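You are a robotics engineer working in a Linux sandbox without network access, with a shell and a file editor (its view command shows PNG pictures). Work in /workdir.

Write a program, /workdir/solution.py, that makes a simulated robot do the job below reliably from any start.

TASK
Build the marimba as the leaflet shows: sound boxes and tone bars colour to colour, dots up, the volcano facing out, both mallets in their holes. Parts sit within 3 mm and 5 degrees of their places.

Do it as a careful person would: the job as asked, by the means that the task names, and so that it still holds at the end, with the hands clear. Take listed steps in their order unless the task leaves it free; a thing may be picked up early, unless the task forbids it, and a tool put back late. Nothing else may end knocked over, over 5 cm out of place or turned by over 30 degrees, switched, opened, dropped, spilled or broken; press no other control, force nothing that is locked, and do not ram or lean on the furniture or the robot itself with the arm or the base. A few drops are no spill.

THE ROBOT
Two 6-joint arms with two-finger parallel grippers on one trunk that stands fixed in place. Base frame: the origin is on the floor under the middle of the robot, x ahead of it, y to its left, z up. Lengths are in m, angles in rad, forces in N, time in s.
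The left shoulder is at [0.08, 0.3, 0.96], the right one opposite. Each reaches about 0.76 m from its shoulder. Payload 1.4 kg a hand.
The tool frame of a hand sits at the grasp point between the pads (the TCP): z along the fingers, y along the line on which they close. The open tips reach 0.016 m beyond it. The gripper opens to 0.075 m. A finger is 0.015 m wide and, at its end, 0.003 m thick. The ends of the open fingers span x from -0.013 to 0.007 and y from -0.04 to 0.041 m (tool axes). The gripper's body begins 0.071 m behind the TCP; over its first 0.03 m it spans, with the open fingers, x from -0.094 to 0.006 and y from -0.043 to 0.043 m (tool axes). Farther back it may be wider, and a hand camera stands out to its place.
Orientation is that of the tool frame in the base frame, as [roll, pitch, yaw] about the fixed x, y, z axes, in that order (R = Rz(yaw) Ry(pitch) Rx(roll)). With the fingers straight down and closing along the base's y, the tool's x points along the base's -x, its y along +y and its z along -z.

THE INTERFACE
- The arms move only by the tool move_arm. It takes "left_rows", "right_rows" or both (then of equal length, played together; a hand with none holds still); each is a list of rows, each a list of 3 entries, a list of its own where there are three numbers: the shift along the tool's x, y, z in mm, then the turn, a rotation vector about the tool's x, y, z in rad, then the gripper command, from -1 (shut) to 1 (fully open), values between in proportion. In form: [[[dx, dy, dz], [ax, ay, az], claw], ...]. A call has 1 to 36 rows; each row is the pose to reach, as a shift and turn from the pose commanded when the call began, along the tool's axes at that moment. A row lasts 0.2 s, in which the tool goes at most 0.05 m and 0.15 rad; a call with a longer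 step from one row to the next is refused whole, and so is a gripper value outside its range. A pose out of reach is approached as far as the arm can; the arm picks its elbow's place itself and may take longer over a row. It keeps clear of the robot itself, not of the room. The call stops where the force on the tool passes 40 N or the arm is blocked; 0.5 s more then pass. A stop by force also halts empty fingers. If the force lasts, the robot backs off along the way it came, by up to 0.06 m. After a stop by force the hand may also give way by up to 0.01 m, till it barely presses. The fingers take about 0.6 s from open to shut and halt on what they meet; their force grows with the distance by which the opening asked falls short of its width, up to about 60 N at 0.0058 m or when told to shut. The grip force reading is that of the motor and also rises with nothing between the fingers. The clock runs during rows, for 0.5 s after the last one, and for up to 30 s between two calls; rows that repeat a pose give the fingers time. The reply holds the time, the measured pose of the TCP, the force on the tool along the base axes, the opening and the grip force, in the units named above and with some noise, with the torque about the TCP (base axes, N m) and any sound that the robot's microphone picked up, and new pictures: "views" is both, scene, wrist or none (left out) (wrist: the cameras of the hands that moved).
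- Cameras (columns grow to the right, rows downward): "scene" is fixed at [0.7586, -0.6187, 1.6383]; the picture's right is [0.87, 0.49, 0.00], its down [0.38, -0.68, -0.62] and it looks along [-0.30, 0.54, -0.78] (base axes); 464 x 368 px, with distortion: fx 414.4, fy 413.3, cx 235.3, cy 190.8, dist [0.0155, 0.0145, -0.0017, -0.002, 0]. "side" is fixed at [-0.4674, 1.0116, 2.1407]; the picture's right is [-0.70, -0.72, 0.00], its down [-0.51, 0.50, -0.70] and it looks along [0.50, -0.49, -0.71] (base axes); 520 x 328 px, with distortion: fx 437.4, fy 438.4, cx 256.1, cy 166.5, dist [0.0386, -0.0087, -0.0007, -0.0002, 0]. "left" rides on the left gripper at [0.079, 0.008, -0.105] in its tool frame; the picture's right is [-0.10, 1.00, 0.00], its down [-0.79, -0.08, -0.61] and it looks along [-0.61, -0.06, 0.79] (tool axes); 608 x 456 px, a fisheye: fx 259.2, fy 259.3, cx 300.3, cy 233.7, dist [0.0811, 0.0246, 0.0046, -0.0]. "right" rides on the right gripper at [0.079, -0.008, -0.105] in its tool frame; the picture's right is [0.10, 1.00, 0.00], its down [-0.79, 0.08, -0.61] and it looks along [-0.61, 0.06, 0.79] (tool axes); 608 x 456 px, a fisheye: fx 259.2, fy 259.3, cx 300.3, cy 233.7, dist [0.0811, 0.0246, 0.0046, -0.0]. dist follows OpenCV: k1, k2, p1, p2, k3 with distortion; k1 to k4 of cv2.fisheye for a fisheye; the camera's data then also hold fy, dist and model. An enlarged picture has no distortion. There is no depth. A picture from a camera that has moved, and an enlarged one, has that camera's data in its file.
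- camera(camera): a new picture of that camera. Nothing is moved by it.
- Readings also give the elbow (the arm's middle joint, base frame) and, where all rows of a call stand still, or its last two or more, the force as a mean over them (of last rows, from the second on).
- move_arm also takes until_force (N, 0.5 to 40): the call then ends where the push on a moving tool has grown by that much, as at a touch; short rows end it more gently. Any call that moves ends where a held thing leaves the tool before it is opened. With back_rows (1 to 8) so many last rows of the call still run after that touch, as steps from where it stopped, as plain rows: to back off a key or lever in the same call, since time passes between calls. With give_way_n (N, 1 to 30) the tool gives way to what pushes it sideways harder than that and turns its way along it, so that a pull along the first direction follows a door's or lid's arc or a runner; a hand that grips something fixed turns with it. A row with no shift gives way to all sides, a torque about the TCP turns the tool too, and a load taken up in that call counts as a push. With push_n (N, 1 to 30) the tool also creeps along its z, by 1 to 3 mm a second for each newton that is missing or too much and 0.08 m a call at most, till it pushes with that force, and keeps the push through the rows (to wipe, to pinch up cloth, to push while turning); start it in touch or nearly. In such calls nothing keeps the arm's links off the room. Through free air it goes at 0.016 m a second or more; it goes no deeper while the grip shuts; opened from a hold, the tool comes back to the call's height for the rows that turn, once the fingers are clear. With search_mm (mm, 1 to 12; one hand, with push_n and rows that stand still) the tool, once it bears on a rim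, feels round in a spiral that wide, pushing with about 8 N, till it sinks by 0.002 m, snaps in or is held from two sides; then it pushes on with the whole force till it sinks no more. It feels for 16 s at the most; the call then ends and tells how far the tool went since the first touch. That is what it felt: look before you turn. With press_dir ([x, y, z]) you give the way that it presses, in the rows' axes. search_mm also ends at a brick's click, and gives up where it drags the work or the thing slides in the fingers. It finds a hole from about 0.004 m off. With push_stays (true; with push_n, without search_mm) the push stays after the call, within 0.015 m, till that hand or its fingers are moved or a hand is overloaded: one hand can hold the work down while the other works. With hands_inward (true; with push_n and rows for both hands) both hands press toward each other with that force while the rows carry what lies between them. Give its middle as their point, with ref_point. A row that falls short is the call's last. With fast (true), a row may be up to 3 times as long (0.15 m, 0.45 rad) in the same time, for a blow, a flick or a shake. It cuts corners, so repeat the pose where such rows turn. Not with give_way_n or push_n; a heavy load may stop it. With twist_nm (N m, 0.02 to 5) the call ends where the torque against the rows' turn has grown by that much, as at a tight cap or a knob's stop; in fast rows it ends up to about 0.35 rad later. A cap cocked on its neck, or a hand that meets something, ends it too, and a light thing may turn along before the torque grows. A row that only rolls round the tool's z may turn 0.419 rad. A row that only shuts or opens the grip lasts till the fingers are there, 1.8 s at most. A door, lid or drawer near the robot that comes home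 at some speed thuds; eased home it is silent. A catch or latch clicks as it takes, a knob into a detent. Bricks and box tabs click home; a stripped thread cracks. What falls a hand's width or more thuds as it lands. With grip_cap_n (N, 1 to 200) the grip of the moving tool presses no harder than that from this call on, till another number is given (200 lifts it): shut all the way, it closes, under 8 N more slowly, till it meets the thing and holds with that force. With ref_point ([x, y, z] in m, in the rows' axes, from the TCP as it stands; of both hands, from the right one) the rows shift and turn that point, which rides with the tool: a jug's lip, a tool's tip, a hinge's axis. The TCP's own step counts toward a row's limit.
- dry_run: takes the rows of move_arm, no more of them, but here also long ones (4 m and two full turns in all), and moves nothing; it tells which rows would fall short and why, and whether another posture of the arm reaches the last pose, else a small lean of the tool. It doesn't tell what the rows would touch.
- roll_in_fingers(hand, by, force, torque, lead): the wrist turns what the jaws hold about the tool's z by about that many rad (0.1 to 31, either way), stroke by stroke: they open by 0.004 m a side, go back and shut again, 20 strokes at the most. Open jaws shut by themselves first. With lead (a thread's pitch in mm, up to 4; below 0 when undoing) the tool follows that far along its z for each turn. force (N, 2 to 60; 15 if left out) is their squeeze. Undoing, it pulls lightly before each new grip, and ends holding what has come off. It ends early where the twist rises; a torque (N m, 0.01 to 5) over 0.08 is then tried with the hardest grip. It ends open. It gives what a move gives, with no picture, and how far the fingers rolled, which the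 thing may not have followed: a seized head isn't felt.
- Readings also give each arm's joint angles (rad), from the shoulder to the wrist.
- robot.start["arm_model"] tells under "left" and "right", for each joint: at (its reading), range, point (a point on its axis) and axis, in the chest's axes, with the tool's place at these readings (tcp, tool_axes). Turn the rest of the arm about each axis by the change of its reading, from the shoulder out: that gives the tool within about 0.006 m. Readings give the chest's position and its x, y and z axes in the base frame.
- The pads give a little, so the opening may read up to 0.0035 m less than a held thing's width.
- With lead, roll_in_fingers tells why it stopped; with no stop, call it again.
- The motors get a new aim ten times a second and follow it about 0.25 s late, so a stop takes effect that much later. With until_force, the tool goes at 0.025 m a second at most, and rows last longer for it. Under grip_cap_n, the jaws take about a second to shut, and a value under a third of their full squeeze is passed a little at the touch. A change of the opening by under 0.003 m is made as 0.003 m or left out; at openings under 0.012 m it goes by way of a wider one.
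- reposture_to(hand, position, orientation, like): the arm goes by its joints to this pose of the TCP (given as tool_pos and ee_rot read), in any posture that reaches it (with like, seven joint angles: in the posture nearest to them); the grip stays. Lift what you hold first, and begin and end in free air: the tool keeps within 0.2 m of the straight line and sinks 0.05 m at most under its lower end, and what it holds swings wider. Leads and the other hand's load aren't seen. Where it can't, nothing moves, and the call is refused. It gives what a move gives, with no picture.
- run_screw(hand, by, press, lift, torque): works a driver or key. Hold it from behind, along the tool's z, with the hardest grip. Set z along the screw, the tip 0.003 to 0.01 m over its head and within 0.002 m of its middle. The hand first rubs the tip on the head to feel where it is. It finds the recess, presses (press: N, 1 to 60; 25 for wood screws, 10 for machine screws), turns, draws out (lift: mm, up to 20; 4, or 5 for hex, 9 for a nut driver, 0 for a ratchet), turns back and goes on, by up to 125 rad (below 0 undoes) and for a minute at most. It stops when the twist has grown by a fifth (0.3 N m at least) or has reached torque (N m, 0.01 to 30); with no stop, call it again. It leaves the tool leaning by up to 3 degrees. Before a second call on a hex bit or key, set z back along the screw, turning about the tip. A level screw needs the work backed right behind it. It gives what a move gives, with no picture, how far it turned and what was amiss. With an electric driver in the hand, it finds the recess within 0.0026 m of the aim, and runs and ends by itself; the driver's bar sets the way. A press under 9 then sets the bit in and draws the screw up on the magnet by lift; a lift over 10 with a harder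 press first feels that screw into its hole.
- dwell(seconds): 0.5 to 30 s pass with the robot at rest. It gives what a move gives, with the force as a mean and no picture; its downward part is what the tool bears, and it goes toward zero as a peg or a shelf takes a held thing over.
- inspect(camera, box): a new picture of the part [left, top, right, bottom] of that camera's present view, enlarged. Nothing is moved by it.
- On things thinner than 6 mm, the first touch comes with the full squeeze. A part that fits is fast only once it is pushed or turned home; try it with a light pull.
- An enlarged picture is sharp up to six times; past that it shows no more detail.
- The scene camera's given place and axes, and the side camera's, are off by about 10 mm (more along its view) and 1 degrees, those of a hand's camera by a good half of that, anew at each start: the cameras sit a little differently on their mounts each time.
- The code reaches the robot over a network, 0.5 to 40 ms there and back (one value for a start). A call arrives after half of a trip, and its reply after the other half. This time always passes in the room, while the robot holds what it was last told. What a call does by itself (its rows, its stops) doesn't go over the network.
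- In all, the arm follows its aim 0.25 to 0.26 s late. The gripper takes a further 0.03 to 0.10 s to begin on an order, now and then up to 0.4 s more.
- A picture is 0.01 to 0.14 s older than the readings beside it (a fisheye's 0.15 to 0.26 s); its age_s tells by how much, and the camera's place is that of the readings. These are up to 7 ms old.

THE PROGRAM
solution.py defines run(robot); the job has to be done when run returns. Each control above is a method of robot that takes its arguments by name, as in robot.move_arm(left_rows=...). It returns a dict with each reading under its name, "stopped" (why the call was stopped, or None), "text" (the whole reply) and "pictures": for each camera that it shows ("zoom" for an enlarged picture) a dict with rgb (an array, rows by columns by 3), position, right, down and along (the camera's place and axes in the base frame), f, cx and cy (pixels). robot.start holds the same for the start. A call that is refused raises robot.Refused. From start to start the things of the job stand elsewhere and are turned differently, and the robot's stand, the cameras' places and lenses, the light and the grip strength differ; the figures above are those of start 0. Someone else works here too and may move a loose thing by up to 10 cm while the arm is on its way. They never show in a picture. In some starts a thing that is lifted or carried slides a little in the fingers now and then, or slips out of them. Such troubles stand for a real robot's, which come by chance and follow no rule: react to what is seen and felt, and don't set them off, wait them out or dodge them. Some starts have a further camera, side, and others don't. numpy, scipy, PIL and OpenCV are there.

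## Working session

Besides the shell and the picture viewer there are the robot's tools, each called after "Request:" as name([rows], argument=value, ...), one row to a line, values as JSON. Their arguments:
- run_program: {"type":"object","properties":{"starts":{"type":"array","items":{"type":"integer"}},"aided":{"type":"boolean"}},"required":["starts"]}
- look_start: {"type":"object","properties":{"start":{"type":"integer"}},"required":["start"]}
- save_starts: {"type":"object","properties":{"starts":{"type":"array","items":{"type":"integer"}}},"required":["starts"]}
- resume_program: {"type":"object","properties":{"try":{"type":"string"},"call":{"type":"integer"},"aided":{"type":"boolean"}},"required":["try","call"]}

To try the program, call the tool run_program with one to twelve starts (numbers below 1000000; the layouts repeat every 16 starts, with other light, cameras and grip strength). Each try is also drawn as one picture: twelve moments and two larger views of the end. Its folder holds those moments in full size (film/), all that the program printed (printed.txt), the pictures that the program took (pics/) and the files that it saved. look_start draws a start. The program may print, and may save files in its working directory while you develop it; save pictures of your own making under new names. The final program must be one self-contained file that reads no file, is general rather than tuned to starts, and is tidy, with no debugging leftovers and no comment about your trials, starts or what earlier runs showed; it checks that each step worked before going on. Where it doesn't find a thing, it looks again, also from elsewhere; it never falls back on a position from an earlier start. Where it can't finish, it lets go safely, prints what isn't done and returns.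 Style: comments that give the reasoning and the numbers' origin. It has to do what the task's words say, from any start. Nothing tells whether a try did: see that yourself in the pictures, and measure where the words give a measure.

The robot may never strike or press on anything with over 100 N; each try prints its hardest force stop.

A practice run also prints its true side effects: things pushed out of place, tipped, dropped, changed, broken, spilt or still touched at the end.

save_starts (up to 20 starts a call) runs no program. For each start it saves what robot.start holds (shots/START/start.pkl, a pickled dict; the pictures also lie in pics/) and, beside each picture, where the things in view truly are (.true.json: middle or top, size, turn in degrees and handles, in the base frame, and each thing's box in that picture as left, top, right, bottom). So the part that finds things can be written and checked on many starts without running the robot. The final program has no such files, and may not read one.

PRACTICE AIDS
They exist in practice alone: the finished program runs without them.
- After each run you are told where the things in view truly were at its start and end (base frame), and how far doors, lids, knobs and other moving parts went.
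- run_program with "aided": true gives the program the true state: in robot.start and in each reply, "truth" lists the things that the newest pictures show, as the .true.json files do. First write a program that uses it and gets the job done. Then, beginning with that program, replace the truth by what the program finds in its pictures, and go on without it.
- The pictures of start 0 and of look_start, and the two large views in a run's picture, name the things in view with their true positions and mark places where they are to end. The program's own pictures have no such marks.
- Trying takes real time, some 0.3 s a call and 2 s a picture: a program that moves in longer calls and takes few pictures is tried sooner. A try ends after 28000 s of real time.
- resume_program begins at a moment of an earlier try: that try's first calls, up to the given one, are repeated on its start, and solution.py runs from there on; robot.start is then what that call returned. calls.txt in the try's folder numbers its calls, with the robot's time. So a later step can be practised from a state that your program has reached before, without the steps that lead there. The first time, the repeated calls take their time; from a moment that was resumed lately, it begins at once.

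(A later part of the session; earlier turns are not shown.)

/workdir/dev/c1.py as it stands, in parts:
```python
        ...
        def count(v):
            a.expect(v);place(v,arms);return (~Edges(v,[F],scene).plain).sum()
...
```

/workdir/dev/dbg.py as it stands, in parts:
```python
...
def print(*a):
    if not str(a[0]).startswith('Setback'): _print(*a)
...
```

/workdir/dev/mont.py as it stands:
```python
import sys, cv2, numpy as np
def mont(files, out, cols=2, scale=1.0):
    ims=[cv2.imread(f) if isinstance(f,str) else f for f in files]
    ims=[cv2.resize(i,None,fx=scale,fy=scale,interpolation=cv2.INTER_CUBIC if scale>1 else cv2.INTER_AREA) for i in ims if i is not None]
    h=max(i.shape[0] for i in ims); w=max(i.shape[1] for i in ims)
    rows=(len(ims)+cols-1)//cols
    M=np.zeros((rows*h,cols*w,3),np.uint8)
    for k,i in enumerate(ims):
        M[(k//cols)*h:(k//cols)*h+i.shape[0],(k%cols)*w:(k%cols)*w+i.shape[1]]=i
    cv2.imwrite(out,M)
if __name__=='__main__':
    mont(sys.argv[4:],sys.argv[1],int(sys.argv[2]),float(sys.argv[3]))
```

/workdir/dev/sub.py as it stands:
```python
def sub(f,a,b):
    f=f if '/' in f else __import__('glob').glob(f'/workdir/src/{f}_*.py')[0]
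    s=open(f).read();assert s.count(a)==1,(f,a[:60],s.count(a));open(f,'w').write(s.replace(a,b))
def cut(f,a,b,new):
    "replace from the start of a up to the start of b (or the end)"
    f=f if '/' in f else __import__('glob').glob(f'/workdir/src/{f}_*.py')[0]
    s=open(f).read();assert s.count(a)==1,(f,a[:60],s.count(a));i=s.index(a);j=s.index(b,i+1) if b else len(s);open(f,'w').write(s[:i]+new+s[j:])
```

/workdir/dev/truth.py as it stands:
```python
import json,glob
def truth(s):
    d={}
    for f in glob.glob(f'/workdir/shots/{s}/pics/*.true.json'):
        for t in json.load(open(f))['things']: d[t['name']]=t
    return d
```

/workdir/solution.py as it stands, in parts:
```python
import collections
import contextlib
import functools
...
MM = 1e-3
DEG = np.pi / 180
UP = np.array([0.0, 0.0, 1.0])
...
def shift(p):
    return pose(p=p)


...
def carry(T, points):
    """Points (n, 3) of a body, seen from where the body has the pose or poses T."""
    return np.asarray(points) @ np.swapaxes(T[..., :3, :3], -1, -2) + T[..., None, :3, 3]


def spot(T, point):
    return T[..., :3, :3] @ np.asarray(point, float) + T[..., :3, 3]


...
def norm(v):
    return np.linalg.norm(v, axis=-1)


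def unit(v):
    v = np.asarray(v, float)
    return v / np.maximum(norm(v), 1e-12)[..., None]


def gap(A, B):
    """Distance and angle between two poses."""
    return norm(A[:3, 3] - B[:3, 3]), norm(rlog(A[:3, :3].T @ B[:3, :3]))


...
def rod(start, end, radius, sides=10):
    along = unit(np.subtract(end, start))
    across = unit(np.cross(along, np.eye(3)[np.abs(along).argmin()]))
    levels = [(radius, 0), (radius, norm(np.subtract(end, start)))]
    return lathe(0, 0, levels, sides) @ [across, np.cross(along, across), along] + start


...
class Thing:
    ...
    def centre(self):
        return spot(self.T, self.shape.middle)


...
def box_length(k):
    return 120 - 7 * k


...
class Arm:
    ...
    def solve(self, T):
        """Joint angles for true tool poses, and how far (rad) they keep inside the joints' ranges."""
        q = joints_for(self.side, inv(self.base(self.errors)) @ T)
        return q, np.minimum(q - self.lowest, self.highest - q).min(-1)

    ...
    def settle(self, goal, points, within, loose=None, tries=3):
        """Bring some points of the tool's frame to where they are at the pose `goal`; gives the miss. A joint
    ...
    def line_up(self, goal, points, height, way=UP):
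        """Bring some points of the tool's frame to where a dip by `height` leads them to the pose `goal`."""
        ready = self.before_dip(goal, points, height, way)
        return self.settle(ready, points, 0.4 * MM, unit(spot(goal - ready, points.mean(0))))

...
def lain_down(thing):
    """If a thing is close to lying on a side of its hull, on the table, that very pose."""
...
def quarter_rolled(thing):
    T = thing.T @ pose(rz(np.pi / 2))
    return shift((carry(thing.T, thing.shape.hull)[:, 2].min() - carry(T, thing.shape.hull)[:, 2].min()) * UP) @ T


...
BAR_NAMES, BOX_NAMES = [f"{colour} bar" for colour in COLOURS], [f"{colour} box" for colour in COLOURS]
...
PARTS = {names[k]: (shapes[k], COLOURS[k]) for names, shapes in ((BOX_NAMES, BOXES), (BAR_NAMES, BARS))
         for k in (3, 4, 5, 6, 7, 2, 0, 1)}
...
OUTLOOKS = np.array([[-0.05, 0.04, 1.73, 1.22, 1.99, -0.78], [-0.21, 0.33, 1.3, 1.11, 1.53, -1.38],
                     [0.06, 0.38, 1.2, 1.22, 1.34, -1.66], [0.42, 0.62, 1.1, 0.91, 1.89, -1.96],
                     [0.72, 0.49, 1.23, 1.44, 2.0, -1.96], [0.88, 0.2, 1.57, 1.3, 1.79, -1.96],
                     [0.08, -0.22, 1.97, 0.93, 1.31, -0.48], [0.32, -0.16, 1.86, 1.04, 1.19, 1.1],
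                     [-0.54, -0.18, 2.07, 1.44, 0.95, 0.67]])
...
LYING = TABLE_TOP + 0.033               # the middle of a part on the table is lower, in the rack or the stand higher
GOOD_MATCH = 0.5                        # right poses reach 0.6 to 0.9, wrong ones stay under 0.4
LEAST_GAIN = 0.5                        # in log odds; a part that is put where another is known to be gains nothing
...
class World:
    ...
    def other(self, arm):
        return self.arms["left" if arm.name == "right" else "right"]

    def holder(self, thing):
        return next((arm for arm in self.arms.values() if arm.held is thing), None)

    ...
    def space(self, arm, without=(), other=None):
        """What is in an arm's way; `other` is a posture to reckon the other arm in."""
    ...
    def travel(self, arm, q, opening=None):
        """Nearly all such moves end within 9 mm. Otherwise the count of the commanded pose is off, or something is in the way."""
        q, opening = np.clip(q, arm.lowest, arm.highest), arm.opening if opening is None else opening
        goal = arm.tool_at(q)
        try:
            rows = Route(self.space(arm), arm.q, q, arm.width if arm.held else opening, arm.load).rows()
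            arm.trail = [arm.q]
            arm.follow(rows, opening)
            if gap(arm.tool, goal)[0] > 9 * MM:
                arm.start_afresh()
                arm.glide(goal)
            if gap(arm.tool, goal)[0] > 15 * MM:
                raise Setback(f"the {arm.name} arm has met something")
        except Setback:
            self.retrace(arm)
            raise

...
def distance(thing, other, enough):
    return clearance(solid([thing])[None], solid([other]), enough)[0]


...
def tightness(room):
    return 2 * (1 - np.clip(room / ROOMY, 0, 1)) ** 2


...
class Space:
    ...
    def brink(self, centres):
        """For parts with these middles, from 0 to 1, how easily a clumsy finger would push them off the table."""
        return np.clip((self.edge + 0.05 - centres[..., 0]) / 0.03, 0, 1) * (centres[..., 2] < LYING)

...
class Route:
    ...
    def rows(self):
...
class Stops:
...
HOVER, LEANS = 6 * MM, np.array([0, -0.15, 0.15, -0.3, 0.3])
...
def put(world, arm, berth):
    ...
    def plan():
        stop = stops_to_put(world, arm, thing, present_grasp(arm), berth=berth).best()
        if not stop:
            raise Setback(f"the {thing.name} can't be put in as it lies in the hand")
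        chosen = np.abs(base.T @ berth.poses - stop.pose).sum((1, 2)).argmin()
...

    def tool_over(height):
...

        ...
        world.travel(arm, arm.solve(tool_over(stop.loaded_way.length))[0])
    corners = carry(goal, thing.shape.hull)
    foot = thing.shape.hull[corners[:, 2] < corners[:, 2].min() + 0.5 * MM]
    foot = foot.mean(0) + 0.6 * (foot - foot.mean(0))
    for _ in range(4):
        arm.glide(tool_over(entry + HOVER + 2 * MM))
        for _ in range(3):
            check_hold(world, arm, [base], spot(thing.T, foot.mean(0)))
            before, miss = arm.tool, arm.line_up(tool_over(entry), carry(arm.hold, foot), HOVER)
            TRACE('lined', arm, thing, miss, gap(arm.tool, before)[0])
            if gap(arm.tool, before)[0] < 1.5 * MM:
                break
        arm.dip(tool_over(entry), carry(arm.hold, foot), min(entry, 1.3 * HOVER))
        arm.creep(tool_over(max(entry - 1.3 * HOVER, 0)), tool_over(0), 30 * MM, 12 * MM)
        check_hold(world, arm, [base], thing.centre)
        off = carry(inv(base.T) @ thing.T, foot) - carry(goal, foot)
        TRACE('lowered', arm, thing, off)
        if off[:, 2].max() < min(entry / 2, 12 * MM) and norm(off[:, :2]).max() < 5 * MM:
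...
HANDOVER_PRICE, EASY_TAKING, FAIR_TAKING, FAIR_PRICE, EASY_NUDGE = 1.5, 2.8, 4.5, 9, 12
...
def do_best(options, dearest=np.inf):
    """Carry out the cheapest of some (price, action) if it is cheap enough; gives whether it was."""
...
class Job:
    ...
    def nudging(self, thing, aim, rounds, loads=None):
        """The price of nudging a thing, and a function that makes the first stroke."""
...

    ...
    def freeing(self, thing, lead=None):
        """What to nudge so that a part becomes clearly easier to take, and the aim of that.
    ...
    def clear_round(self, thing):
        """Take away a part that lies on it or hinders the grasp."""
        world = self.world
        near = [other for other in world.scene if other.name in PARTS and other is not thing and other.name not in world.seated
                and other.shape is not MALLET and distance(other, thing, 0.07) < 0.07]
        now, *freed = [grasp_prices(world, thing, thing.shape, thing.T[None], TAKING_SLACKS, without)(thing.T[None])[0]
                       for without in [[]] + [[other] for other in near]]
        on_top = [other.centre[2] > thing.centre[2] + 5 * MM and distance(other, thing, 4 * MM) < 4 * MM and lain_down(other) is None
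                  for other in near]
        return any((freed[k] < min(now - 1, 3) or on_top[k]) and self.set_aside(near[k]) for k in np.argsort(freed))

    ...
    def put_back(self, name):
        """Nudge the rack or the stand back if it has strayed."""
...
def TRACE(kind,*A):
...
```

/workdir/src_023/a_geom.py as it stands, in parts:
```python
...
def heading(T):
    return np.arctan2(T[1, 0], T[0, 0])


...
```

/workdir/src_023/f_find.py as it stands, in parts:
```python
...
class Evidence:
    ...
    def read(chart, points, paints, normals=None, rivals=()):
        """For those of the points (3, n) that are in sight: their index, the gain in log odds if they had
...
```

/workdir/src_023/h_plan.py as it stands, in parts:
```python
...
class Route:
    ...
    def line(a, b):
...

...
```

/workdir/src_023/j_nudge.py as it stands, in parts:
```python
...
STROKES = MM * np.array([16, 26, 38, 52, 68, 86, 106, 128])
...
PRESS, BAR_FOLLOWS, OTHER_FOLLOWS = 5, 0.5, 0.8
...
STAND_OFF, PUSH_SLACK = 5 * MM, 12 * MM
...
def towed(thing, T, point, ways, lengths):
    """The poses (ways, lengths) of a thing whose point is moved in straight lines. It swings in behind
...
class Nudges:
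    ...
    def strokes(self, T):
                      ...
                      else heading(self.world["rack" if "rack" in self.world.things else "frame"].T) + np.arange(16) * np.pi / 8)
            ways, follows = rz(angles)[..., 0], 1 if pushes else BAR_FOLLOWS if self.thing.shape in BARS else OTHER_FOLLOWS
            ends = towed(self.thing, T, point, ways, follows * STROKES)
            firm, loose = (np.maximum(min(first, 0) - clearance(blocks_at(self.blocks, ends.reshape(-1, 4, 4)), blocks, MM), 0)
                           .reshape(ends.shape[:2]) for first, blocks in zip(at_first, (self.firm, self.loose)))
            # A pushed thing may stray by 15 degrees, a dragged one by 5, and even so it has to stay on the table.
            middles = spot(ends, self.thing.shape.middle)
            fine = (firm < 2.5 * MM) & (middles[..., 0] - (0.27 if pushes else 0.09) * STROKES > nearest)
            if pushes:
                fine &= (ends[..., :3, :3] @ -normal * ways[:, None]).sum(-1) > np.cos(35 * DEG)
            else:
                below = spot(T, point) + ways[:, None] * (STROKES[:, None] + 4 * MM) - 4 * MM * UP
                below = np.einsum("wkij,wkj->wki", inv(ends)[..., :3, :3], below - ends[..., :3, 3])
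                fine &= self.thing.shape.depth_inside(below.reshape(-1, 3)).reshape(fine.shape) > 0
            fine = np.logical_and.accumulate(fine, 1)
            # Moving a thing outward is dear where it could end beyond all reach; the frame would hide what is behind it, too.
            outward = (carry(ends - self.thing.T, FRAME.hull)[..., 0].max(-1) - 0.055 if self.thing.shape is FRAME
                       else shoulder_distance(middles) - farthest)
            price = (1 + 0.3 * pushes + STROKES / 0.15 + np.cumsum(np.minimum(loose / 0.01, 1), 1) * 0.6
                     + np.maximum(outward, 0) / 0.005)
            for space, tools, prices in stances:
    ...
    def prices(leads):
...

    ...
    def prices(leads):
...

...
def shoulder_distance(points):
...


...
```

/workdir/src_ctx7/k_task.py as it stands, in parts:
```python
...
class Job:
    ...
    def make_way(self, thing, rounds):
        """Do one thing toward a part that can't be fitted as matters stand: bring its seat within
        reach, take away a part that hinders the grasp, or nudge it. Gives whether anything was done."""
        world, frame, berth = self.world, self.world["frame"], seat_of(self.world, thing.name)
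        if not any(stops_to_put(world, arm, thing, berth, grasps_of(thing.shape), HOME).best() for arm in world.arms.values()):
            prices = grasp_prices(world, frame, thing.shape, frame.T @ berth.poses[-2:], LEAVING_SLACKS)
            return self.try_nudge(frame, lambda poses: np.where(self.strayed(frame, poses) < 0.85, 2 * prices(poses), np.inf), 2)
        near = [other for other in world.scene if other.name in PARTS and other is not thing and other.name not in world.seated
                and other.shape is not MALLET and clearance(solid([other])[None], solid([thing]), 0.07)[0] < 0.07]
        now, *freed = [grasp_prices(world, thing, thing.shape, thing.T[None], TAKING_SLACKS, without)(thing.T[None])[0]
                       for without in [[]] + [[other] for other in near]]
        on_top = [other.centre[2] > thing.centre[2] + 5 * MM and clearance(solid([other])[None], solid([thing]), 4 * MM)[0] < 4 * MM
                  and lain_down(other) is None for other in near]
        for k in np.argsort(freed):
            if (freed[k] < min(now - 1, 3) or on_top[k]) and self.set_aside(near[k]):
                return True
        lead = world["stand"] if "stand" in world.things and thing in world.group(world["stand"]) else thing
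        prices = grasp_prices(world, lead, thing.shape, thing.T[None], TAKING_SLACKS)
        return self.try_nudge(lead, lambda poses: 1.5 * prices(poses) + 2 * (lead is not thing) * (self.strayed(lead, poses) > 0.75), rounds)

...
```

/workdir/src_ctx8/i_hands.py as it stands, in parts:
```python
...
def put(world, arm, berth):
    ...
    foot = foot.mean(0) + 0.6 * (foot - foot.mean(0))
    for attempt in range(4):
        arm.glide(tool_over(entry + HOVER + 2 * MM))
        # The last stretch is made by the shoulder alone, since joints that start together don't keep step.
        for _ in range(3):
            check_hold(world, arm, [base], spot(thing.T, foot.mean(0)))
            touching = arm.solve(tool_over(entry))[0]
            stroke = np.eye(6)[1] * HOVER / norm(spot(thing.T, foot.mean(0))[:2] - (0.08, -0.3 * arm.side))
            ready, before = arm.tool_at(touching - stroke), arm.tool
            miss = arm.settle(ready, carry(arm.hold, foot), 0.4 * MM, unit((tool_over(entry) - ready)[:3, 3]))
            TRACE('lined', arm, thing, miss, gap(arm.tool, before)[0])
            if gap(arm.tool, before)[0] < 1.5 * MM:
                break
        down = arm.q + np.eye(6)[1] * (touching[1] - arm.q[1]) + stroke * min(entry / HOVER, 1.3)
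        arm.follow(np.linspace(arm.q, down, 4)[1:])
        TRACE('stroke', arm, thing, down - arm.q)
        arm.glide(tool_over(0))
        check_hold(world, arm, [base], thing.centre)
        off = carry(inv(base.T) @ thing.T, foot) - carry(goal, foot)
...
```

```bash
cd /workdir; python - <<'E'
import ast,tokenize,io
for f in ['src/b_shape.py','src/d_fit.py','src/f_find.py']:
    s=open(f).read();out=[]
    for t in tokenize.generate_tokens(io.StringIO(s).readline):
        if t.type==tokenize.COMMENT and '=====' not in t.string: out.append((t.start[0],t.line.strip()))
    for n in ast.walk(ast.parse(s)):
        if isinstance(n,(ast.FunctionDef,ast.ClassDef)) and ast.get_docstring(n): out.append((n.lineno,n.name+': '+ast.get_docstring(n).replace('\n',' ')))
    print(f)
    for l,t in sorted(out): print(' ',l,t)
E
```

```text
src/b_shape.py
  2 # Shapes: unions of convex pieces, which can be hit by rays and whose edges can be sought
  5 # What a surface is made of, with its red, green and blue in the light that makes the table mid grey,
  6 # before the camera rounds off the highlights. Measured in pictures of the kit.
  24 frustum: Rectangles (half x, half y, z) round the z axis.
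  29 lathe: Circles (radius, z) round an upright axis, as polygons of the same mean radius.
  44 Shape: pieces: (corners in mm, paint[, "round" or "mute"]). Of a round piece only the outline and the sharp rims show as edges; a mute piece hides things but its edges aren't sought. blocks: the coarser six-sided solids that moves keep clear of; the pieces if left out.
  65 # The outward normals of the long sides that the shape can lie on: those that its middle is over.
  96 # In random order, so that any leading share of the samples is spread over all the edges.
  102 sample_skin: Points spread evenly over the outside, in random order, with their normals and paints.
  116 depth_inside: How deep each point lies in the shape; below zero outside.
  120 cast: For the unit rays that hit: their index, the distance, the piece and the face's normal.
  137 Thing: A shape at a pose in the base frame, which is good to about `doubt`.
  143 away_from: How far the point of it that is farthest off lies from where it would be at the pose T.
  152 trace: What each ray meets first: distance, index of the thing (-1: none), paint, normal.
  170 crossed: Unit cross products of vectors whose coordinates run along the last axis but one.
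  177 block_axes: The six face normals and the three edge directions of blocks (8, 3, n).
  184 clearance: For each of several placings (p, n, 8, 3) of some blocks, their least distance from the fixed blocks (m, 8, 3), or (p, m, 8, 3) if those differ too, less each moving block's pad. It is the widest gap along any separating axis: below zero in an overlap, and never more than `enough`. The long axes of the arrays are put last, which makes numpy several times faster.
  212 blocks_at: Blocks (n, 8, 3) of a body at one pose or several.
src/d_fit.py
  2 # Pictures, and fitting shapes to the edges in them
  5 # Shadows and gloss change lightness far more than hue, so lightness counts less in an edge.
  13 round_off: How the cameras bend bright values toward white.
  21 colour_codes: A cell number for each colour: fine in hue and saturation, coarse in lightness.
  29 colour_odds: For each colour code and paint, the log of how much likelier the colour is on that paint than on any. Paints are tried under many lights: dim light is warm, having bounced off wood, and gloss adds white. A twentieth of all pixels are taken to show something else altogether.
  55 View: An enlarged (so undistorted) picture with its camera's pose T: x right, y down, z along.
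  58 CELL = 4        # pixels to a cell of the chart
  65 self.riders, self.others = [], []           # the robot's links: those that carry the camera, and the rest
  76 project: Pixels and depths of points in the base frame.
  88 slope: Colour gradients of the picture at 1 / 2**level of its size.
  95 chart: The distance and the paint that a scene puts in each cell of the picture.
  119 lookup: Values of an image at an array (n, m, 2) of pixels.
  125 Edges: The points on the edges of `sought` that a view should show, with the colour step expected across each; it is `plain` if it is faint or unknown. `scene` is everything that can hide them or lie behind them.
  136 # A ray a little to each side tells whether the edge is in sight and what it divides.
  167 motion: Pixels moved by each point for a unit of each freedom: (n, 2, 6 * len(freedoms)).
  181 strength: The part of colour slopes (n, m, 3) across the edges that is of the expected kind.
  187 seek: The peaks of strength within `reach` pixels: offsets (n, m) and heights from 0 to 1.
  199 agreement: For each point, from 0 to 1, how surely the picture has its edge just there.
  208 Freedom: Things and views that may move together, by about `shifts` and `turns` along the axes of `pivot`.
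  230 fit_roughly: Cross-entropy search through the freedoms' range, on ever finer copies of the pictures.
  265 fit_finely: Robust least squares on the nearest fitting edges. Gives the covariance of the freedoms.
  275 # Neighbouring points err alike, so each counts as a reading good to 2 px or 1 mm.
  294 matches: For each thing, how well its clear edges agree with the pictures (0 to 1), and how many are in sight.
src/f_find.py
  2 # Finding things: poses are tried out against the colours of many pictures at once
  5 Evidence: What some views show that a scene doesn't account for.
  11 near: Keep the views that show that place best.
  22 read: For those of the points (3, n) that are in sight: their index, the gain in log odds if they had these paints rather than the scene's or a rival one, and how squarely and closely they are seen.
  34 # Where rivals are named, only the known counts as a background: the room may have any colour.
  41 score: For poses (n, 4, 4): the gain summed over the surface in sight, and that surface (cm2).
  53 lead: By how much a note's colour fits a thing's patches of it better than the table, wood or another note's.
  65 spots: The points that look most like a paint from all sides, at least 35 mm apart.
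  76 climb: Cross-entropy search for a better pose, never sunk into the table.
  95 sliding: The freedom of things that lie on the table.
  100 distinct: The best poses whose points lie, on average, at least `apart` from those of a better one.
  110 flat_guesses: The best few of many poses on the table, each improved.
  117 loose_guesses: Likely poses of a small part that has a patch of this paint, in any attitude. Most parts lie on the table or stand upright, so most of the poses tried do.
  137 lain_down: If a thing is close to lying on a side of its hull, on the table, that very pose.
  146 polish: Fit a thing's edges in the views that show it best. Lying flat is far likelier than nearly so.
  168 could_rest: Whether a part is sunk into nothing, and touches something on all sides of its middle or near that.
  177 turn_to_picture: The panel's outline is the same in four attitudes, so the volcano has to tell them apart. Green where an attitude has the volcano is a vote for it; green beside it and bare wood on it are votes against. One square view is worth about 1, and stray votes stay under 0.1. Gives the turn to a clearly better attitude, or None.
  198 choose: Move a thing to the guess that fits best in colours and edges; gives its mean gain and its match. A box is nearly square, so it is also tried on its other side.
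```

```bash
cd /workdir; PYTHONPATH=dev python - <<'E'
from sub import *
sub('a','import collections\n','''"""Builds the marimba: sound boxes, panel, tone bars and mallets, in the leaflet's order.

Every part has a geometric model, which is found by its colours and then fitted to the edges in the pictures.
The readings of the arms are off by millimetres and degrees, so each picture also corrects a model of those
errors, with the marimba's frame as the common reference. Each step is planned afresh from what is known by
then: take a part, hand it over if the one grasp won't do, line it up by sight, lower it and look at the
result. A part that the fingers can't get round is first nudged into the open. A step that fails raises a
Setback; the hands then back out, and what is in doubt is looked for again.
"""

import collections
''')
sub('g','GOOD_MATCH = 0.5                        # right poses reach 0.6 to 0.9, wrong ones stay under 0.4',
        'GOOD_MATCH = 0.5                        # shade hides up to 0.4 of the true edges, and as many may agree by chance')
sub('g','"""Nearly all such moves end within 9 mm. Otherwise the count of the commanded pose is off, or something is in the way."""',
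        '"""Friction leaves the hand up to 9 mm off. More means that the commanded pose is miscounted, or something is in the way."""')
E
cat > dev/final.py <<'E'
import ast,glob,builtins,re
s='\n\n\n'.join(open(f).read().rstrip() for f in sorted(glob.glob('/workdir/src/*.py')))+'\n'
L=s.split('\n');drop=set()
for n in ast.walk(ast.parse(s)):
    if isinstance(n,ast.Expr) and isinstance(n.value,ast.Call) and getattr(n.value.func,'id','')=='TRACE': drop|=set(range(n.lineno-1,n.end_lineno))
s='\n'.join(l for k,l in enumerate(L) if k not in drop)
T=ast.parse(s);assert 'TRACE' not in s
loads={n.id for n in ast.walk(T) if isinstance(n,ast.Name) and isinstance(n.ctx,ast.Load)}
attrs={n.attr for n in ast.walk(T) if isinstance(n,ast.Attribute) and isinstance(n.ctx,ast.Load)}
stores={n.id for n in ast.walk(T) if isinstance(n,ast.Name) and isinstance(n.ctx,ast.Store)}|{n.arg for n in ast.walk(T) if isinstance(n,ast.arg)}
defs={n.name for n in ast.walk(T) if isinstance(n,(ast.FunctionDef,ast.ClassDef))}
imps={(a.asname or a.name) for n in ast.walk(T) if isinstance(n,(ast.Import,ast.ImportFrom)) for a in n.names}
exc={n.name for n in ast.walk(T) if isinstance(n,ast.ExceptHandler)}
print('undefined',loads-stores-defs-imps-exc-set(dir(builtins)))
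print('unused defs',{d for d in defs|imps if d not in loads|attrs and not d.startswith('__')})
print('unused globals',{n.id for st in T.body if isinstance(st,ast.Assign) for t in st.targets for n in ast.walk(t) if isinstance(n,ast.Name)}-loads)
print('unused attrs',{n.attr for n in ast.walk(T) if isinstance(n,ast.Attribute) and isinstance(n.ctx,ast.Store)}-attrs)
for f in ast.walk(T):
    if isinstance(f,ast.FunctionDef):
        st={n.id for n in ast.walk(f) if isinstance(n,ast.Name) and isinstance(n.ctx,ast.Store)}|{a.arg for a in f.args.args}
        ld={n.id for n in ast.walk(f) if isinstance(n,ast.Name) and isinstance(n.ctx,ast.Load)}
        if st-ld-{'_','self'}: print('unused in',f.name,st-ld-{'_','self'})
print('lines',s.count('\n'),'longest',max(map(len,s.split('\n'))),'over 130:',sum(len(l)>130 for l in s.split('\n')))
open('/workdir/solution.py','w').write(s)
E
python dev/final.py; grep -n "open(\|pickle\|truth\|os\.\|time\." solution.py
```

```text
undefined set()
unused defs {'rod', 'run'}
unused globals set()
unused attrs {'edge_source'}
unused in put {'miss'}
lines 3298 longest 143 over 130: 26
2954:def ways_to_the_open(world, lead):
3106:            prices, lure = grasp_prices(world, lead, thing.shape, thing.T[None], TAKING_SLACKS), ways_to_the_open(world, lead)
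```

```bash
cd /workdir; grep -n "rod\b\|edge_source" src/*.py; sed -n 20,100p src/b_shape.py; awk 'length>130 {print FILENAME":"FNR": "$0}' src/*.py
```

```text
src/b_shape.py:37:def rod(start, end, radius, sides=10):
src/b_shape.py:100:        self.edge_source = rows[:, 13:]
src/d_fit.py:43:        cells = np.bincount(colour_codes(np.maximum(rgb, 0)), minlength=np.prod(CODE_CELLS)).reshape(CODE_CELLS)
def cuboid(xs, ys, zs):
    return grid(xs, ys, zs)


def frustum(*levels):
    """Rectangles (half x, half y, z) round the z axis."""
    return np.vstack([grid((-x, x), (-y, y), (z,)) for x, y, z in levels])


def lathe(x, y, levels, sides=12):
    """Circles (radius, z) round an upright axis, as polygons of the same mean radius."""
    a = (np.arange(sides) + 0.5) * 2 * np.pi / sides
    grow = 2 / (1 + np.cos(np.pi / sides))
    return np.vstack([np.c_[x + r * grow * np.cos(a), y + r * grow * np.sin(a), np.full(sides, z)]
                      for r, z in levels])


def rod(start, end, radius, sides=10):
    along = unit(np.subtract(end, start))
    across = unit(np.cross(along, np.eye(3)[np.abs(along).argmin()]))
    levels = [(radius, 0), (radius, norm(np.subtract(end, start)))]
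    return lathe(0, 0, levels, sides) @ [across, np.cross(along, across), along] + start


class Shape:
    """pieces: (corners in mm, paint[, "round" or "mute"]). Of a round piece only the outline
    and the sharp rims show as edges; a mute piece hides things but its edges aren't sought.
    blocks: the coarser six-sided solids that moves keep clear of; the pieces if left out."""

    def __init__(self, pieces, blocks=None):
        self.corners = [np.asarray(piece[0], float) * MM for piece in pieces]
        self.paints = np.array([PAINT[piece[1]] for piece in pieces])
        planes = [self.faces(corners) for corners in self.corners]
        most = max(map(len, planes))
        padded = np.array([np.vstack([p, np.tile(p[0], (most - len(p), 1))]) for p in planes], np.float32)
        self.normals, self.offsets = padded[..., :3].copy(), padded[..., 3].copy()
        self.centres = np.array([(c.min(0) + c.max(0)) / 2 for c in self.corners], np.float32)
        self.radii = np.array([norm(c - m).max() for c, m in zip(self.corners, self.centres)], np.float32)
        everything = np.vstack(self.corners)
        self.low, self.high = everything.min(0), everything.max(0)
        self.middle, self.radius = (self.low + self.high) / 2, norm(self.high - self.low) / 2
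        self.hull = everything[ConvexHull(everything).vertices]
        self.sample_edges(planes, [piece[2] if len(piece) > 2 else "" for piece in pieces])
        self.sample_skin()
        self.blocks = np.array([c for c in self.corners if len(c) == 8]) if blocks is None else np.array(blocks) * MM
        # The outward normals of the long sides that the shape can lie on: those that its middle is over.
        around = self.faces(self.blocks.reshape(-1, 3))
        heights = -around[:, :3] @ self.middle - around[:, 3]
        below = self.middle + heights[:, None] * around[:, :3]
        self.sides = around[((below @ around[:, :3].T + around[:, 3]).max(1) < 1e-6) & (heights < 0.03), :3]

    @staticmethod
    def faces(corners):
        found = []
        for plane in ConvexHull(corners).equations:
            if not any(np.abs(plane - other).max() < 1e-5 for other in found):
                found.append(plane)
        return np.array(found)

    def sample_edges(self, planes, styles):
        rows = []
        for k, (corners, faces, style) in enumerate(zip(self.corners, planes, styles)):
            if style == "mute":
                continue
            on = np.abs(corners @ faces[:, :3].T + faces[:, 3]) < 1e-6
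            for i, j in zip(*np.nonzero(np.triu(on.astype(int) @ on.T >= 2, 1))):
                first, second = faces[on[i] & on[j], :3][:2]
                length = norm(corners[j] - corners[i])
                count = int(round(length / EDGE_STEP + 0.1))
                soft = style == "round" and first @ second > 0.68
                for share in (np.arange(count) + 0.5) / max(count, 1):
                    rows.append([*(corners[i] + share * (corners[j] - corners[i])),
                                 *(corners[j] - corners[i]) / length, *first, *second, soft, k, i, j, share])
        rows = np.array(rows).reshape(-1, 17)
        outside = rows[:, :3] + 0.2 * MM * unit(rows[:, 6:9] + rows[:, 9:12])
        rows = rows[self.depth_inside(outside) < 0]
        # In random order, so that any leading share of the samples is spread over all the edges.
        rows = rows[np.random.default_rng(0).permutation(len(rows))]
        self.edge_points, self.edge_ways = rows[:, :3], rows[:, 3:6]
        self.edge_faces, self.edge_soft = rows[:, 6:12].reshape(-1, 2, 3), rows[:, 12] > 0
        self.edge_source = rows[:, 13:]
src/f_find.py:214:         best = max(best, tried(evidence.climb(thing.shape, quarter_rolled(thing), 0.003, 0.04, rounds=3)), key=lambda result: result[0])
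src/g_world.py:85:         riders = [other for other in self.scene if other.name in PARTS and not self.holder(other) and thing.name in ("rack", "stand")]
src/g_world.py:127:         """Friction leaves the hand up to 9 mm off. More means that the commanded pose is miscounted, or something is in the way."""
src/g_world.py:403:             poses += [self["rack"].T @ seat(x, 0, RACK_FLOOR + box_length(BOX_NAMES.index(name)) / 2) for x in range(-175, 200, 50)]
src/g_world.py:547:             q = np.clip(np.repeat(OUTLOOKS, 80, 0) + CHANCE.normal(0, 0.45, (80 * len(OUTLOOKS), 6)), arm.lowest + 0.05, arm.highest - 0.05)
src/g_world.py:559:         """Look for the suspects from elsewhere: near where they were, or else all over the table, then also for what is missing."""
src/h_plan.py:105:     found = ([pinches_across(MM * cuboid((-radius, radius), (-4, 4), zs), 0) for radius, zs in ((4, (0, 172)), (12.5, (177, 191)))]
src/h_plan.py:146:         return 1.5 * np.clip((self.edge + 0.02 + 0.5 * np.minimum(height, 0.12) - centres[..., 0]) / 0.05, 0, 1) * np.clip(height / 0.05, 0, 1)
src/h_plan.py:252:             before, path = dijkstra(np.where(barred & ~free, np.inf, lengths), indices=0, return_predecessors=True)[1], [len(nodes) - 1]
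src/h_plan.py:265:                 barred |= far[:, None] ** 2 - share * (2 * ahead - share) < min(lacking.max() + 0.015, 0.7 * far[[0, -1]].min()) ** 2
src/h_plan.py:312:         cost = cost + tightness(room) + 2.5 * space.brink(spot(poses, shape.middle))[place] * (1 - (opening - grasps.width) / 0.018)
src/i_hands.py:109:     TRACE('dipped', round(miss * 1000, 1), round((arm.opening - width) * 1000), round((stop.opening - width) * 1000), round(left * 1000))
src/i_hands.py:227:              and all(norm(other.centre - spot(rack.T @ hole, MALLET.middle)) > 0.04 for other in world.scene if other is not thing)]
src/j_nudge.py:116:         nearest, farthest = min(centre[0], self.edge + 0.02), max(shoulder_distance(centre), 0.6 if self.thing.name in PARTS else 1)
src/j_nudge.py:123:             angles = (np.arctan2(inward[1], inward[0]) + np.array([0, -1, 1]) * (10 if any(self.loads.values()) else 20) * DEG if pushes
src/j_nudge.py:146:                     q, margin = space.arm.solve(shift(ways[:, None] * (STROKES[:, None] + pushes * PUSH_SLACK) + 3 * MM * UP) @ tool)
src/j_nudge.py:152:                                Nudge(space.arm, tool, point, ways[way] * STROKES[k], 0 if pushes else PRESS, follows, ends[way, k]))
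src/j_nudge.py:183:             poses, spent, marks = np.concatenate([poses, ends]), np.append(spent, costs[fresh]), np.vstack([marks, self.marks(ends)])
src/j_nudge.py:190:                 totals = spent[good] + 1.5 * prices[good] + 6 * (weights * (prices > prices[good, None] + 2)).sum(1) / weights.sum(1)
src/j_nudge.py:228:     world.slide(thing, towed(thing, before, plan.point, unit(went[None]), plan.follows * np.array([max(norm(went) - slack, 0)]))[0, 0])
src/j_nudge.py:324:         far = np.min([np.roll(far, tuple(way.astype(int)), (0, 1)) + step * norm(way) * slowness for way in grid(*[(-1, 0, 1)] * 2)], 0)
src/j_nudge.py:325:     return lambda poses: map_coordinates(far, ((spot(poses, lead.shape.middle) - cells[0])[:, :2] / step).T, order=1, mode="nearest")
src/k_task.py:26:     return Grasps(*(np.concatenate([getattr(stop.grasp, column) for stop in stops]) for column in ("T", "width", "cost", "number")))
src/k_task.py:160:         prices = grasp_prices(world, frame, thing.shape, frame.T @ berth_of(world, thing.name).poses[[0, 1, -2, -1]], LEAVING_SLACKS)
src/k_task.py:171:         on_top = [other.centre[2] > thing.centre[2] + 5 * MM and distance(other, thing, 4 * MM) < 4 * MM and lain_down(other) is None
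src/k_task.py:217:                 taking_price(world, world[name]) > EASY_TAKING and do_best([self.nudging(*self.freeing(world[name]), 5, {arm: arm.load})])
src/k_task.py:244:         if any(world.seated >= set(served) and self.put_back(name) for name, served in (("rack", BOX_NAMES), ("stand", ["panel"]))):
```

```bash
cd /workdir; PYTHONPATH=dev python - <<'E'
from sub import *
import ast,glob
cut('b','def rod(','class Shape:','')
sub('b','*first, *second, soft, k, i, j, share])\n        rows = np.array(rows).reshape(-1, 17)','*first, *second, soft])\n        rows = np.array(rows).reshape(-1, 13)')
sub('b','        self.edge_source = rows[:, 13:]\n','')
sub('b','for k, (corners, faces, style) in enumerate(zip(self.corners, planes, styles)):','for corners, faces, style in zip(self.corners, planes, styles):')
sub('i','''            before, miss = arm.tool, arm.line_up(tool_over(entry), carry(arm.hold, foot), HOVER)
            TRACE('lined', arm, thing, miss, gap(arm.tool, before)[0])''','''            before = arm.tool
            arm.line_up(tool_over(entry), carry(arm.hold, foot), HOVER)
            TRACE('lined', arm, thing, 0, gap(arm.tool, before)[0])''')
sub('e','        return self.settle(ready, points, 0.4 * MM,','        self.settle(ready, points, 0.4 * MM,')
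sub('g','"""Friction leaves the hand up to 9 mm off. More means that the commanded pose is miscounted, or something is in the way."""',
        '"""Friction leaves the hand up to 9 mm off. If it is more, the commanded pose is miscounted or something is met."""')
sub('g','"""Look for the suspects from elsewhere: near where they were, or else all over the table, then also for what is missing."""',
        '"""Look for the suspects from elsewhere: near where they were, or else all over the table, and then\n        also for what is missing."""')
dump=lambda:[ast.dump(ast.parse(open(f).read())) for f in sorted(glob.glob('src/*.py'))]
A=dump()
def wrap(f,before,after,ind): sub(f,before+' '+after,before+'\n'+' '*ind+after)
wrap('f','quarter_rolled(thing), 0.003, 0.04, rounds=3)),','key=lambda',19)
wrap('g','riders = [other for other in self.scene','if other.name in PARTS and not self.holder(other) and thing.name',18)
wrap('g','RACK_FLOOR + box_length(BOX_NAMES.index(name)) / 2)','for x in range(-175',22)
wrap('g','(80 * len(OUTLOOKS), 6)),','arm.lowest + 0.05',24)
wrap('h','(-4, 4), zs), 0)','for radius, zs in',14)
sub('h','return 1.5 * np.clip((self.edge + 0.02 + 0.5 * np.minimum(height, 0.12) - centres[..., 0]) / 0.05, 0, 1) * np.clip(height / 0.05, 0, 1)',
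 'return (1.5 * np.clip((self.edge + 0.02 + 0.5 * np.minimum(height, 0.12) - centres[..., 0]) / 0.05, 0, 1)\n                * np.clip(height / 0.05, 0, 1))')
sub('h','barred |= far[:, None] ** 2 - share * (2 * ahead - share) < min(lacking.max() + 0.015, 0.7 * far[[0, -1]].min()) ** 2',
 'barred |= (far[:, None] ** 2 - share * (2 * ahead - share)\n                           < min(lacking.max() + 0.015, 0.7 * far[[0, -1]].min()) ** 2)')
sub('h','cost = cost + tightness(room) + 2.5 * space.brink(spot(poses, shape.middle))[place] * (1 - (opening - grasps.width) / 0.018)',
 'cost = (cost + tightness(room)\n                + 2.5 * space.brink(spot(poses, shape.middle))[place] * (1 - (opening - grasps.width) / 0.018))')
wrap('i','MALLET.middle)) > 0.04','for other in world.scene if other is not thing)]',21)
wrap('j','else 20) * DEG','if pushes\n',22)
wrap('j','else PRESS,','follows, ends[way, k]))',37)
sub('j','totals = spent[good] + 1.5 * prices[good] + 6 * (weights * (prices > prices[good, None] + 2)).sum(1) / weights.sum(1)',
 'totals = (spent[good] + 1.5 * prices[good]\n                          + 6 * (weights * (prices > prices[good, None] + 2)).sum(1) / weights.sum(1))')
wrap('j','towed(thing, before, plan.point, unit(went[None]),','plan.follows *',29)
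wrap('j','step * norm(way) * slowness','for way in grid',22)
wrap('j','/ step).T,','order=1',41)
wrap('k','for stop in stops])','for column in ("T"',20)
wrap('k','.poses[[0, 1, -2, -1]],','LEAVING_SLACKS)',30)
wrap('k','distance(other, thing, 4 * MM) < 4 * MM','and lain_down(other) is None',18)
sub('k','is None\n                  for other in near]','is None for other in near]')
wrap('k','> EASY_TAKING','and do_best([self.nudging(*self.freeing(world[name]), 5',16)
wrap('k','and self.put_back(name)','for name, served in',15)
assert A==dump()
sub('h','''            before, path = dijkstra(np.where(barred & ~free, np.inf, lengths), indices=0, return_predecessors=True)[1], [len(nodes) - 1]
''','''            before = dijkstra(np.where(barred & ~free, np.inf, lengths), indices=0, return_predecessors=True)[1]
            path = [len(nodes) - 1]
''')
sub('j','''        nearest, farthest = min(centre[0], self.edge + 0.02), max(shoulder_distance(centre), 0.6 if self.thing.name in PARTS else 1)
''','''        nearest = min(centre[0], self.edge + 0.02)
        farthest = max(shoulder_distance(centre), 0.6 if self.thing.name in PARTS else 1)
''')
sub('j','''                    q, margin = space.arm.solve(shift(ways[:, None] * (STROKES[:, None] + pushes * PUSH_SLACK) + 3 * MM * UP) @ tool)
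''','''                    moves = ways[:, None] * (STROKES[:, None] + pushes * PUSH_SLACK)
                    q, margin = space.arm.solve(shift(moves + 3 * MM * UP) @ tool)
''')
sub('j','''            poses, spent, marks = np.concatenate([poses, ends]), np.append(spent, costs[fresh]), np.vstack([marks, self.marks(ends)])
''','''            poses, spent = np.concatenate([poses, ends]), np.append(spent, costs[fresh])
            marks = np.vstack([marks, self.marks(ends)])
''')
E
python dev/final.py; grep -n "line_up" solution.py; sed -n 118,130p src/j_nudge.py; cat dev/kinsim.py | head -70
```

```text
undefined set()
unused defs {'run'}
unused globals set()
unused attrs set()
lines 3315 longest 130 over 130: 0
1121:    def line_up(self, goal, points, height, way=UP):
2435:    arm.line_up(entry, FINGERTIPS, 2 * HOVER, way.direction)
2522:            arm.line_up(tool_over(entry), carry(arm.hold, foot), HOVER)
        for point, normal in self.touches:
            stances = [(space, *self.stances(space, T, point, normal)) for space in self.spaces]
            if not any(len(tools) for _, tools, _ in stances):
                continue
            inward = -T[:3, :3] @ normal
            pushes = abs(inward[2]) < 0.6
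            angles = (np.arctan2(inward[1], inward[0]) + np.array([0, -1, 1]) * (10 if any(self.loads.values()) else 20) * DEG
                      if pushes
                      else heading(self.world["rack" if "rack" in self.world.things else "frame"].T) + np.arange(16) * np.pi / 8)
            ways, follows = rz(angles)[..., 0], 1 if pushes else BAR_FOLLOWS if self.thing.shape in BARS else OTHER_FOLLOWS
            ends = towed(self.thing, T, point, ways, follows * STROKES)
            firm, loose = (np.maximum(min(first, 0) - clearance(blocks_at(self.blocks, ends.reshape(-1, 4, 4)), blocks, MM), 0)
                           .reshape(ends.shape[:2]) for first, blocks in zip(at_first, (self.firm, self.loose)))
"offline run of the job's logic with a perfect robot and no pictures"
from d2 import *
import traceback,re
V=os.environ.get('V');L=lib.__dict__;OUT=[];T0=time.time();ROWS=[0]
def tr(kind,*A):
    if kind=='do':
        what,t,p=A;n=t.name.replace(' box','B').replace(' bar','b').replace(' mallet','M')
        if what=='take': OUT.append(f'| {n} {p.start.arm.name[0].upper()}{p.cost:.1f}')
        elif what=='held': OUT.append('lay' if not p else 'H' if p.meetings else f'p{p.cost:.1f}')
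        elif what=='rake':
            if not OUT[-1].startswith(('| '+n,'| ASIDE')): OUT.append(f'| RAKE {n} {p.arm.name[0].upper()}{p.cost:.1f}')
        elif what=='back': OUT.append('| BACK')
        elif what=='aside': OUT.append(f'| ASIDE {n}')
        else: OUT.append(f'| {"drag" if p.press else "push"}{"*" if p.arm.held else ""} {n} {p.arm.name[0].upper()}({p.move[0]*1000:.0f},{p.move[1]*1000:.0f})')
    elif kind=='options': OUT.append(str(A[0]).replace('np.float64','').replace('(','').replace(')','').replace(' ',''))
    elif kind=='search' and V=='2' and (A[1]>4 or not np.isfinite(A[3])): OUT.append(f'<{A[0]} {A[1]} {A[3]} {A[4]}>{A[5]}>')
L['TRACE']=tr
def follow(s,path,opening=None,rest=1,force=0):
    s.__dict__.setdefault('trail',[]).extend(path);ROWS[0]+=len(path)+3.5;s.lash=np.zeros(6);m=path[-1]
    for _ in range(3): m=path[-1]-s.give(m,s.lash,s.errors)
    s.motors=m
    if opening is not None and not s.held: s.width=s.opening=float(opening)
    s.carry_along()
def grip(s,o): s.opening=s.width=o if o else s.want-1.5*MM
def haul(s,move,press): s.follow([s.solve(shift(move)@s.tool)[0]]);return move
Arm.start_afresh=lambda s:0;Arm.send=lambda s,aims,o:grip(s,o);Arm.follow=follow;Arm.grip=grip;Arm.haul=haul;Arm.settle=lambda s,goal,*a,**k:(s.follow([s.solve(goal)[0]]) if len(a)<3 else 0,0)[1]
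_close=close_on
def close(w,arm,t,stop): arm.want=stop.grasp.width[0];_close(w,arm,t,stop)
L['close_on']=close
RNG=[None];NOISE=float(os.environ.get('NOISE',0))
_nudge=nudge
def noisy(w,t,plan):
    T0=t.T;_nudge(w,t,plan);g=w.group(t);rng=RNG[0];others=[o for o in w.scene if o not in g and not w.holder(o) and o.shape is not TABLE]
    loose=[o for o in others if o.name in PARTS and o.centre[2]<.77];firm=solid([o for o in others if o not in loose]);went=(t.centre-spot(T0,t.shape.middle))
    if NOISE:
        T1=t.T;own=blocks_at(solid(g),inv(T1));c1=clearance(blocks_at(own,T1[None]),firm,MM)[0];L_=norm(plan.move)*plan.follows
        for k in range(30):
            T=blend(T0,T1,rng.uniform(.35,1.2) if plan.press else rng.uniform(.75,1.05));c=spot(T,t.shape.middle)
            T=pose(rz(rng.normal()*.2*L_/t.shape.radius),c+np.append(rng.normal(0,(.05 if plan.press else .12)*L_,2),0))@shift(-c)@T
            if clearance(blocks_at(own,T[None]),firm,MM)[0]>min(c1,0)-MM: w.slide(t,T);break
    for o in loose:
        d=unit((o.centre-t.centre)*[1,1,0]) if t.name in PARTS else unit(went*[1,1,0]);n=0
        while distance(o,t,MM)<-1.5*MM and n<80 and abs(o.centre[2]-t.centre[2])<(.008 if t.shape in BOXES and o.shape in BOXES else 1): o.T=shift(2*MM*d)@o.T;n+=1
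    if t.centre[0]<w['table'].T[0,3]-.005: OUT.append('FELL')
L['nudge']=noisy
def look(s,arm,wanted=(),close_up=None): s.suspects.clear();return []
World.look=look;World.track=lambda *a:0;World.picture=lambda *a:0;World.close_ups=lambda *a:[]
def simulate(s):
    global T0
    RNG[0]=np.random.default_rng(int(NOISE));N=[0];HIST=[];OUT.clear();ROWS[0]=0;T0=time.time();w,_=restore(s,False);job=Job(w.robot);job.world=w
    for a in w.arms.values(): a.follow([HOME],.075)
    bad=0
    for k in range(110):
        if V and OUT[N[0]:]: print(f'{time.time()-T0:.0f}s',*OUT[N[0]:],flush=True);N[0]=len(OUT)
        HIST.append({n:t.T for n,t in w.things.items()});pickle.dump(HIST,open(f'/tmp/hist{s}.pkl','wb'))
        try:
            w.attempt=None
            if not job.step(): break
        except Setback as e:
            OUT.append(f'!!{e}');bad+=1
            if w.attempt: w.failures.append(w.attempt)
            if bad>4: break
        except Exception: traceback.print_exc();break
    print(f'L{s} seated {len(w.seated)} {time.time()-T0:.0f}s sim {ROWS[0]*.2:.0f}s',re.sub(r'\| \w+ [LR][0-3]\.. (H )?p[01]\.. ?','.',' '.join(OUT)),flush=True);pickle.dump({n:t.T for n,t in w.things.items()},open(f'/tmp/end{s}.pkl','wb'));return job
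if __name__=='__main__':
    for s in map(int,sys.argv[1:]): simulate(s);print(__import__("resource").getrusage(0).ru_maxrss//1024,"MB")
```

```bash
cd /workdir; export OMP_NUM_THREADS=1; PYTHONPATH=dev python - <<'E'
from sub import *
sub('j','''            angles = (np.arctan2(inward[1], inward[0]) + np.array([0, -1, 1]) * (10 if any(self.loads.values()) else 20) * DEG
                      if pushes
                      else heading(self.world["rack" if "rack" in self.world.things else "frame"].T) + np.arange(16) * np.pi / 8)
''','''            if pushes:
                angles = np.arctan2(inward[1], inward[0]) + np.array([0, -1, 1]) * (10 if any(self.loads.values()) else 20) * DEG
            else:
                angles = heading(self.world["rack" if "rack" in self.world.things else "frame"].T) + np.arange(16) * np.pi / 8
''')
E
python dev/final.py; cat dev/lib.py | head -20; cd dev; (timeout 400 python kinsim.py 6 > /tmp/k6.txt 2>&1 &) ; cp ../data/w10.pkl /tmp/w10.pkl; timeout 400 python d2.py 10 2>&1 | tail -8 | cut -c1-400; sleep 20; cat /tmp/k6.txt | cut -c1-700
```

```text
undefined set()
unused defs {'run'}
unused globals set()
unused attrs set()
lines 3316 longest 130 over 130: 0
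import sys,glob,json,pickle,os,time
sys.path.insert(0,'/workdir/dev')
def load_src(*names):
    for f in sorted(glob.glob('/workdir/'+os.environ.get('SRCDIR','src')+'/*.py')):
        if not names or os.path.basename(f)[0] in names: exec(compile(open(f).read(),f,'exec'),globals())
load_src(*os.environ.get('SRC',''))
np.set_printoptions(precision=2,suppress=True,linewidth=170)
from mont import mont
from truth import truth
def load_pic(f):
    j=json.load(open(f[:-4]+'.json'));j['rgb']=cv2.imread(f)[:,:,::-1].copy();return j
def overlay(view,sought,scene,scale=1,crop=None,spacing=2,col=None):
    im=cv2.resize(view.raw[:,:,::-1],None,fx=scale,fy=scale,interpolation=cv2.INTER_CUBIC)
    e=Edges(view,sought,scene,spacing=spacing,most=9000);a=e.agreement()
    for u,s,p in zip((e.pixels+.5)*scale-.5,a,e.plain):
        c=col or ((0,255,0) if s>.5 else (255,128,0) if p else (255,0,255))
        x,y=int(round(u[0])),int(round(u[1]));im[y:y+1+(scale>1.6),x:x+1+(scale>1.6)]=c
    if crop is not None:
        uv=view.project(np.vstack([carry(t.T,t.shape.hull) for t in crop]))[0]*scale
        lo=np.maximum(uv.min(0)-15,0).astype(int);hi=(uv.max(0)+15).astype(int);im=im[lo[1]:hi[1],lo[0]:hi[0]]
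   2 red bar 5.29 0.84 4.41 [0.54 0.4  0.75] 38
   2 orange bar 5.32 0.84 4.16 [ 0.46 -0.35  0.75] 40
   2 stand 3.58 0.79 0.00 [0.64 0.41 0.78] 41
   2 panel 3.60 0.86 1.00 [0.64 0.41 0.78] 42
   2 first mallet 1.93 0.82 1.00 [ 0.32 -0.22  0.85] 43
   2 second mallet 1.73 0.77 1.00 [0.33 0.22 0.85] 44
votes ([1.16, -0.21, -0.25, -0.17],)
10 30 51s gauge 10mm 0.6deg edge -0.293 missing [] []
```

```bash
cd /workdir; grep -n "edge" dev/d2.py | cut -c1-260; sleep 100; cat /tmp/k6.txt | cut -c1-900; pgrep -f kinsim
```

```text
15:    return f"gauge {d[0]*1000:.0f}mm {d[1]/DEG:.1f}deg edge {w['table'].T[0,3]-w['frame'].T[0,3]:.3f} missing {[n for n in list(PARTS)+['rack','leaflet','stand'] if n not in w.things]} {bad}"
L6 seated 19 100s sim 777s ..| yellowB R4.9 H p0.9 .| purpleB R5.1 p2.0 .[30.3] [15.4] [19.1,16.9,15.5,18.5] | RAKE secondM R1.7 [7.9] | push* tealB R(-46,-119) [3.1] | push* tealB R(3,-106) [27.5] | push* blueB R(10,106) [30.0] | push* blueB R(32,21) [inf] lay | BACK .[10.4] | drag blueB L(-14,35) [5.9] | drag blueB L(0,68) .[10.5] | push stand L(-6,-25) [8.0] | push stand L(-51,-7) .[4.6] | push stand L(57,38) ..........
315 MB
```

```bash
cd /workdir; python dev/final.py; python -c "import solution; print(solution.run)"; rm -rf __pycache__; cp solution.py final_024.py; cp -r src src_024; df -h /workdir | tail -1
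```

```text
undefined set()
unused defs {'run'}
unused globals set()
unused attrs set()
lines 3316 longest 130 over 130: 0
<function run at 0x7f5a60d5d3a0>
/dev/vda        252G   12G   70G  15% /
```

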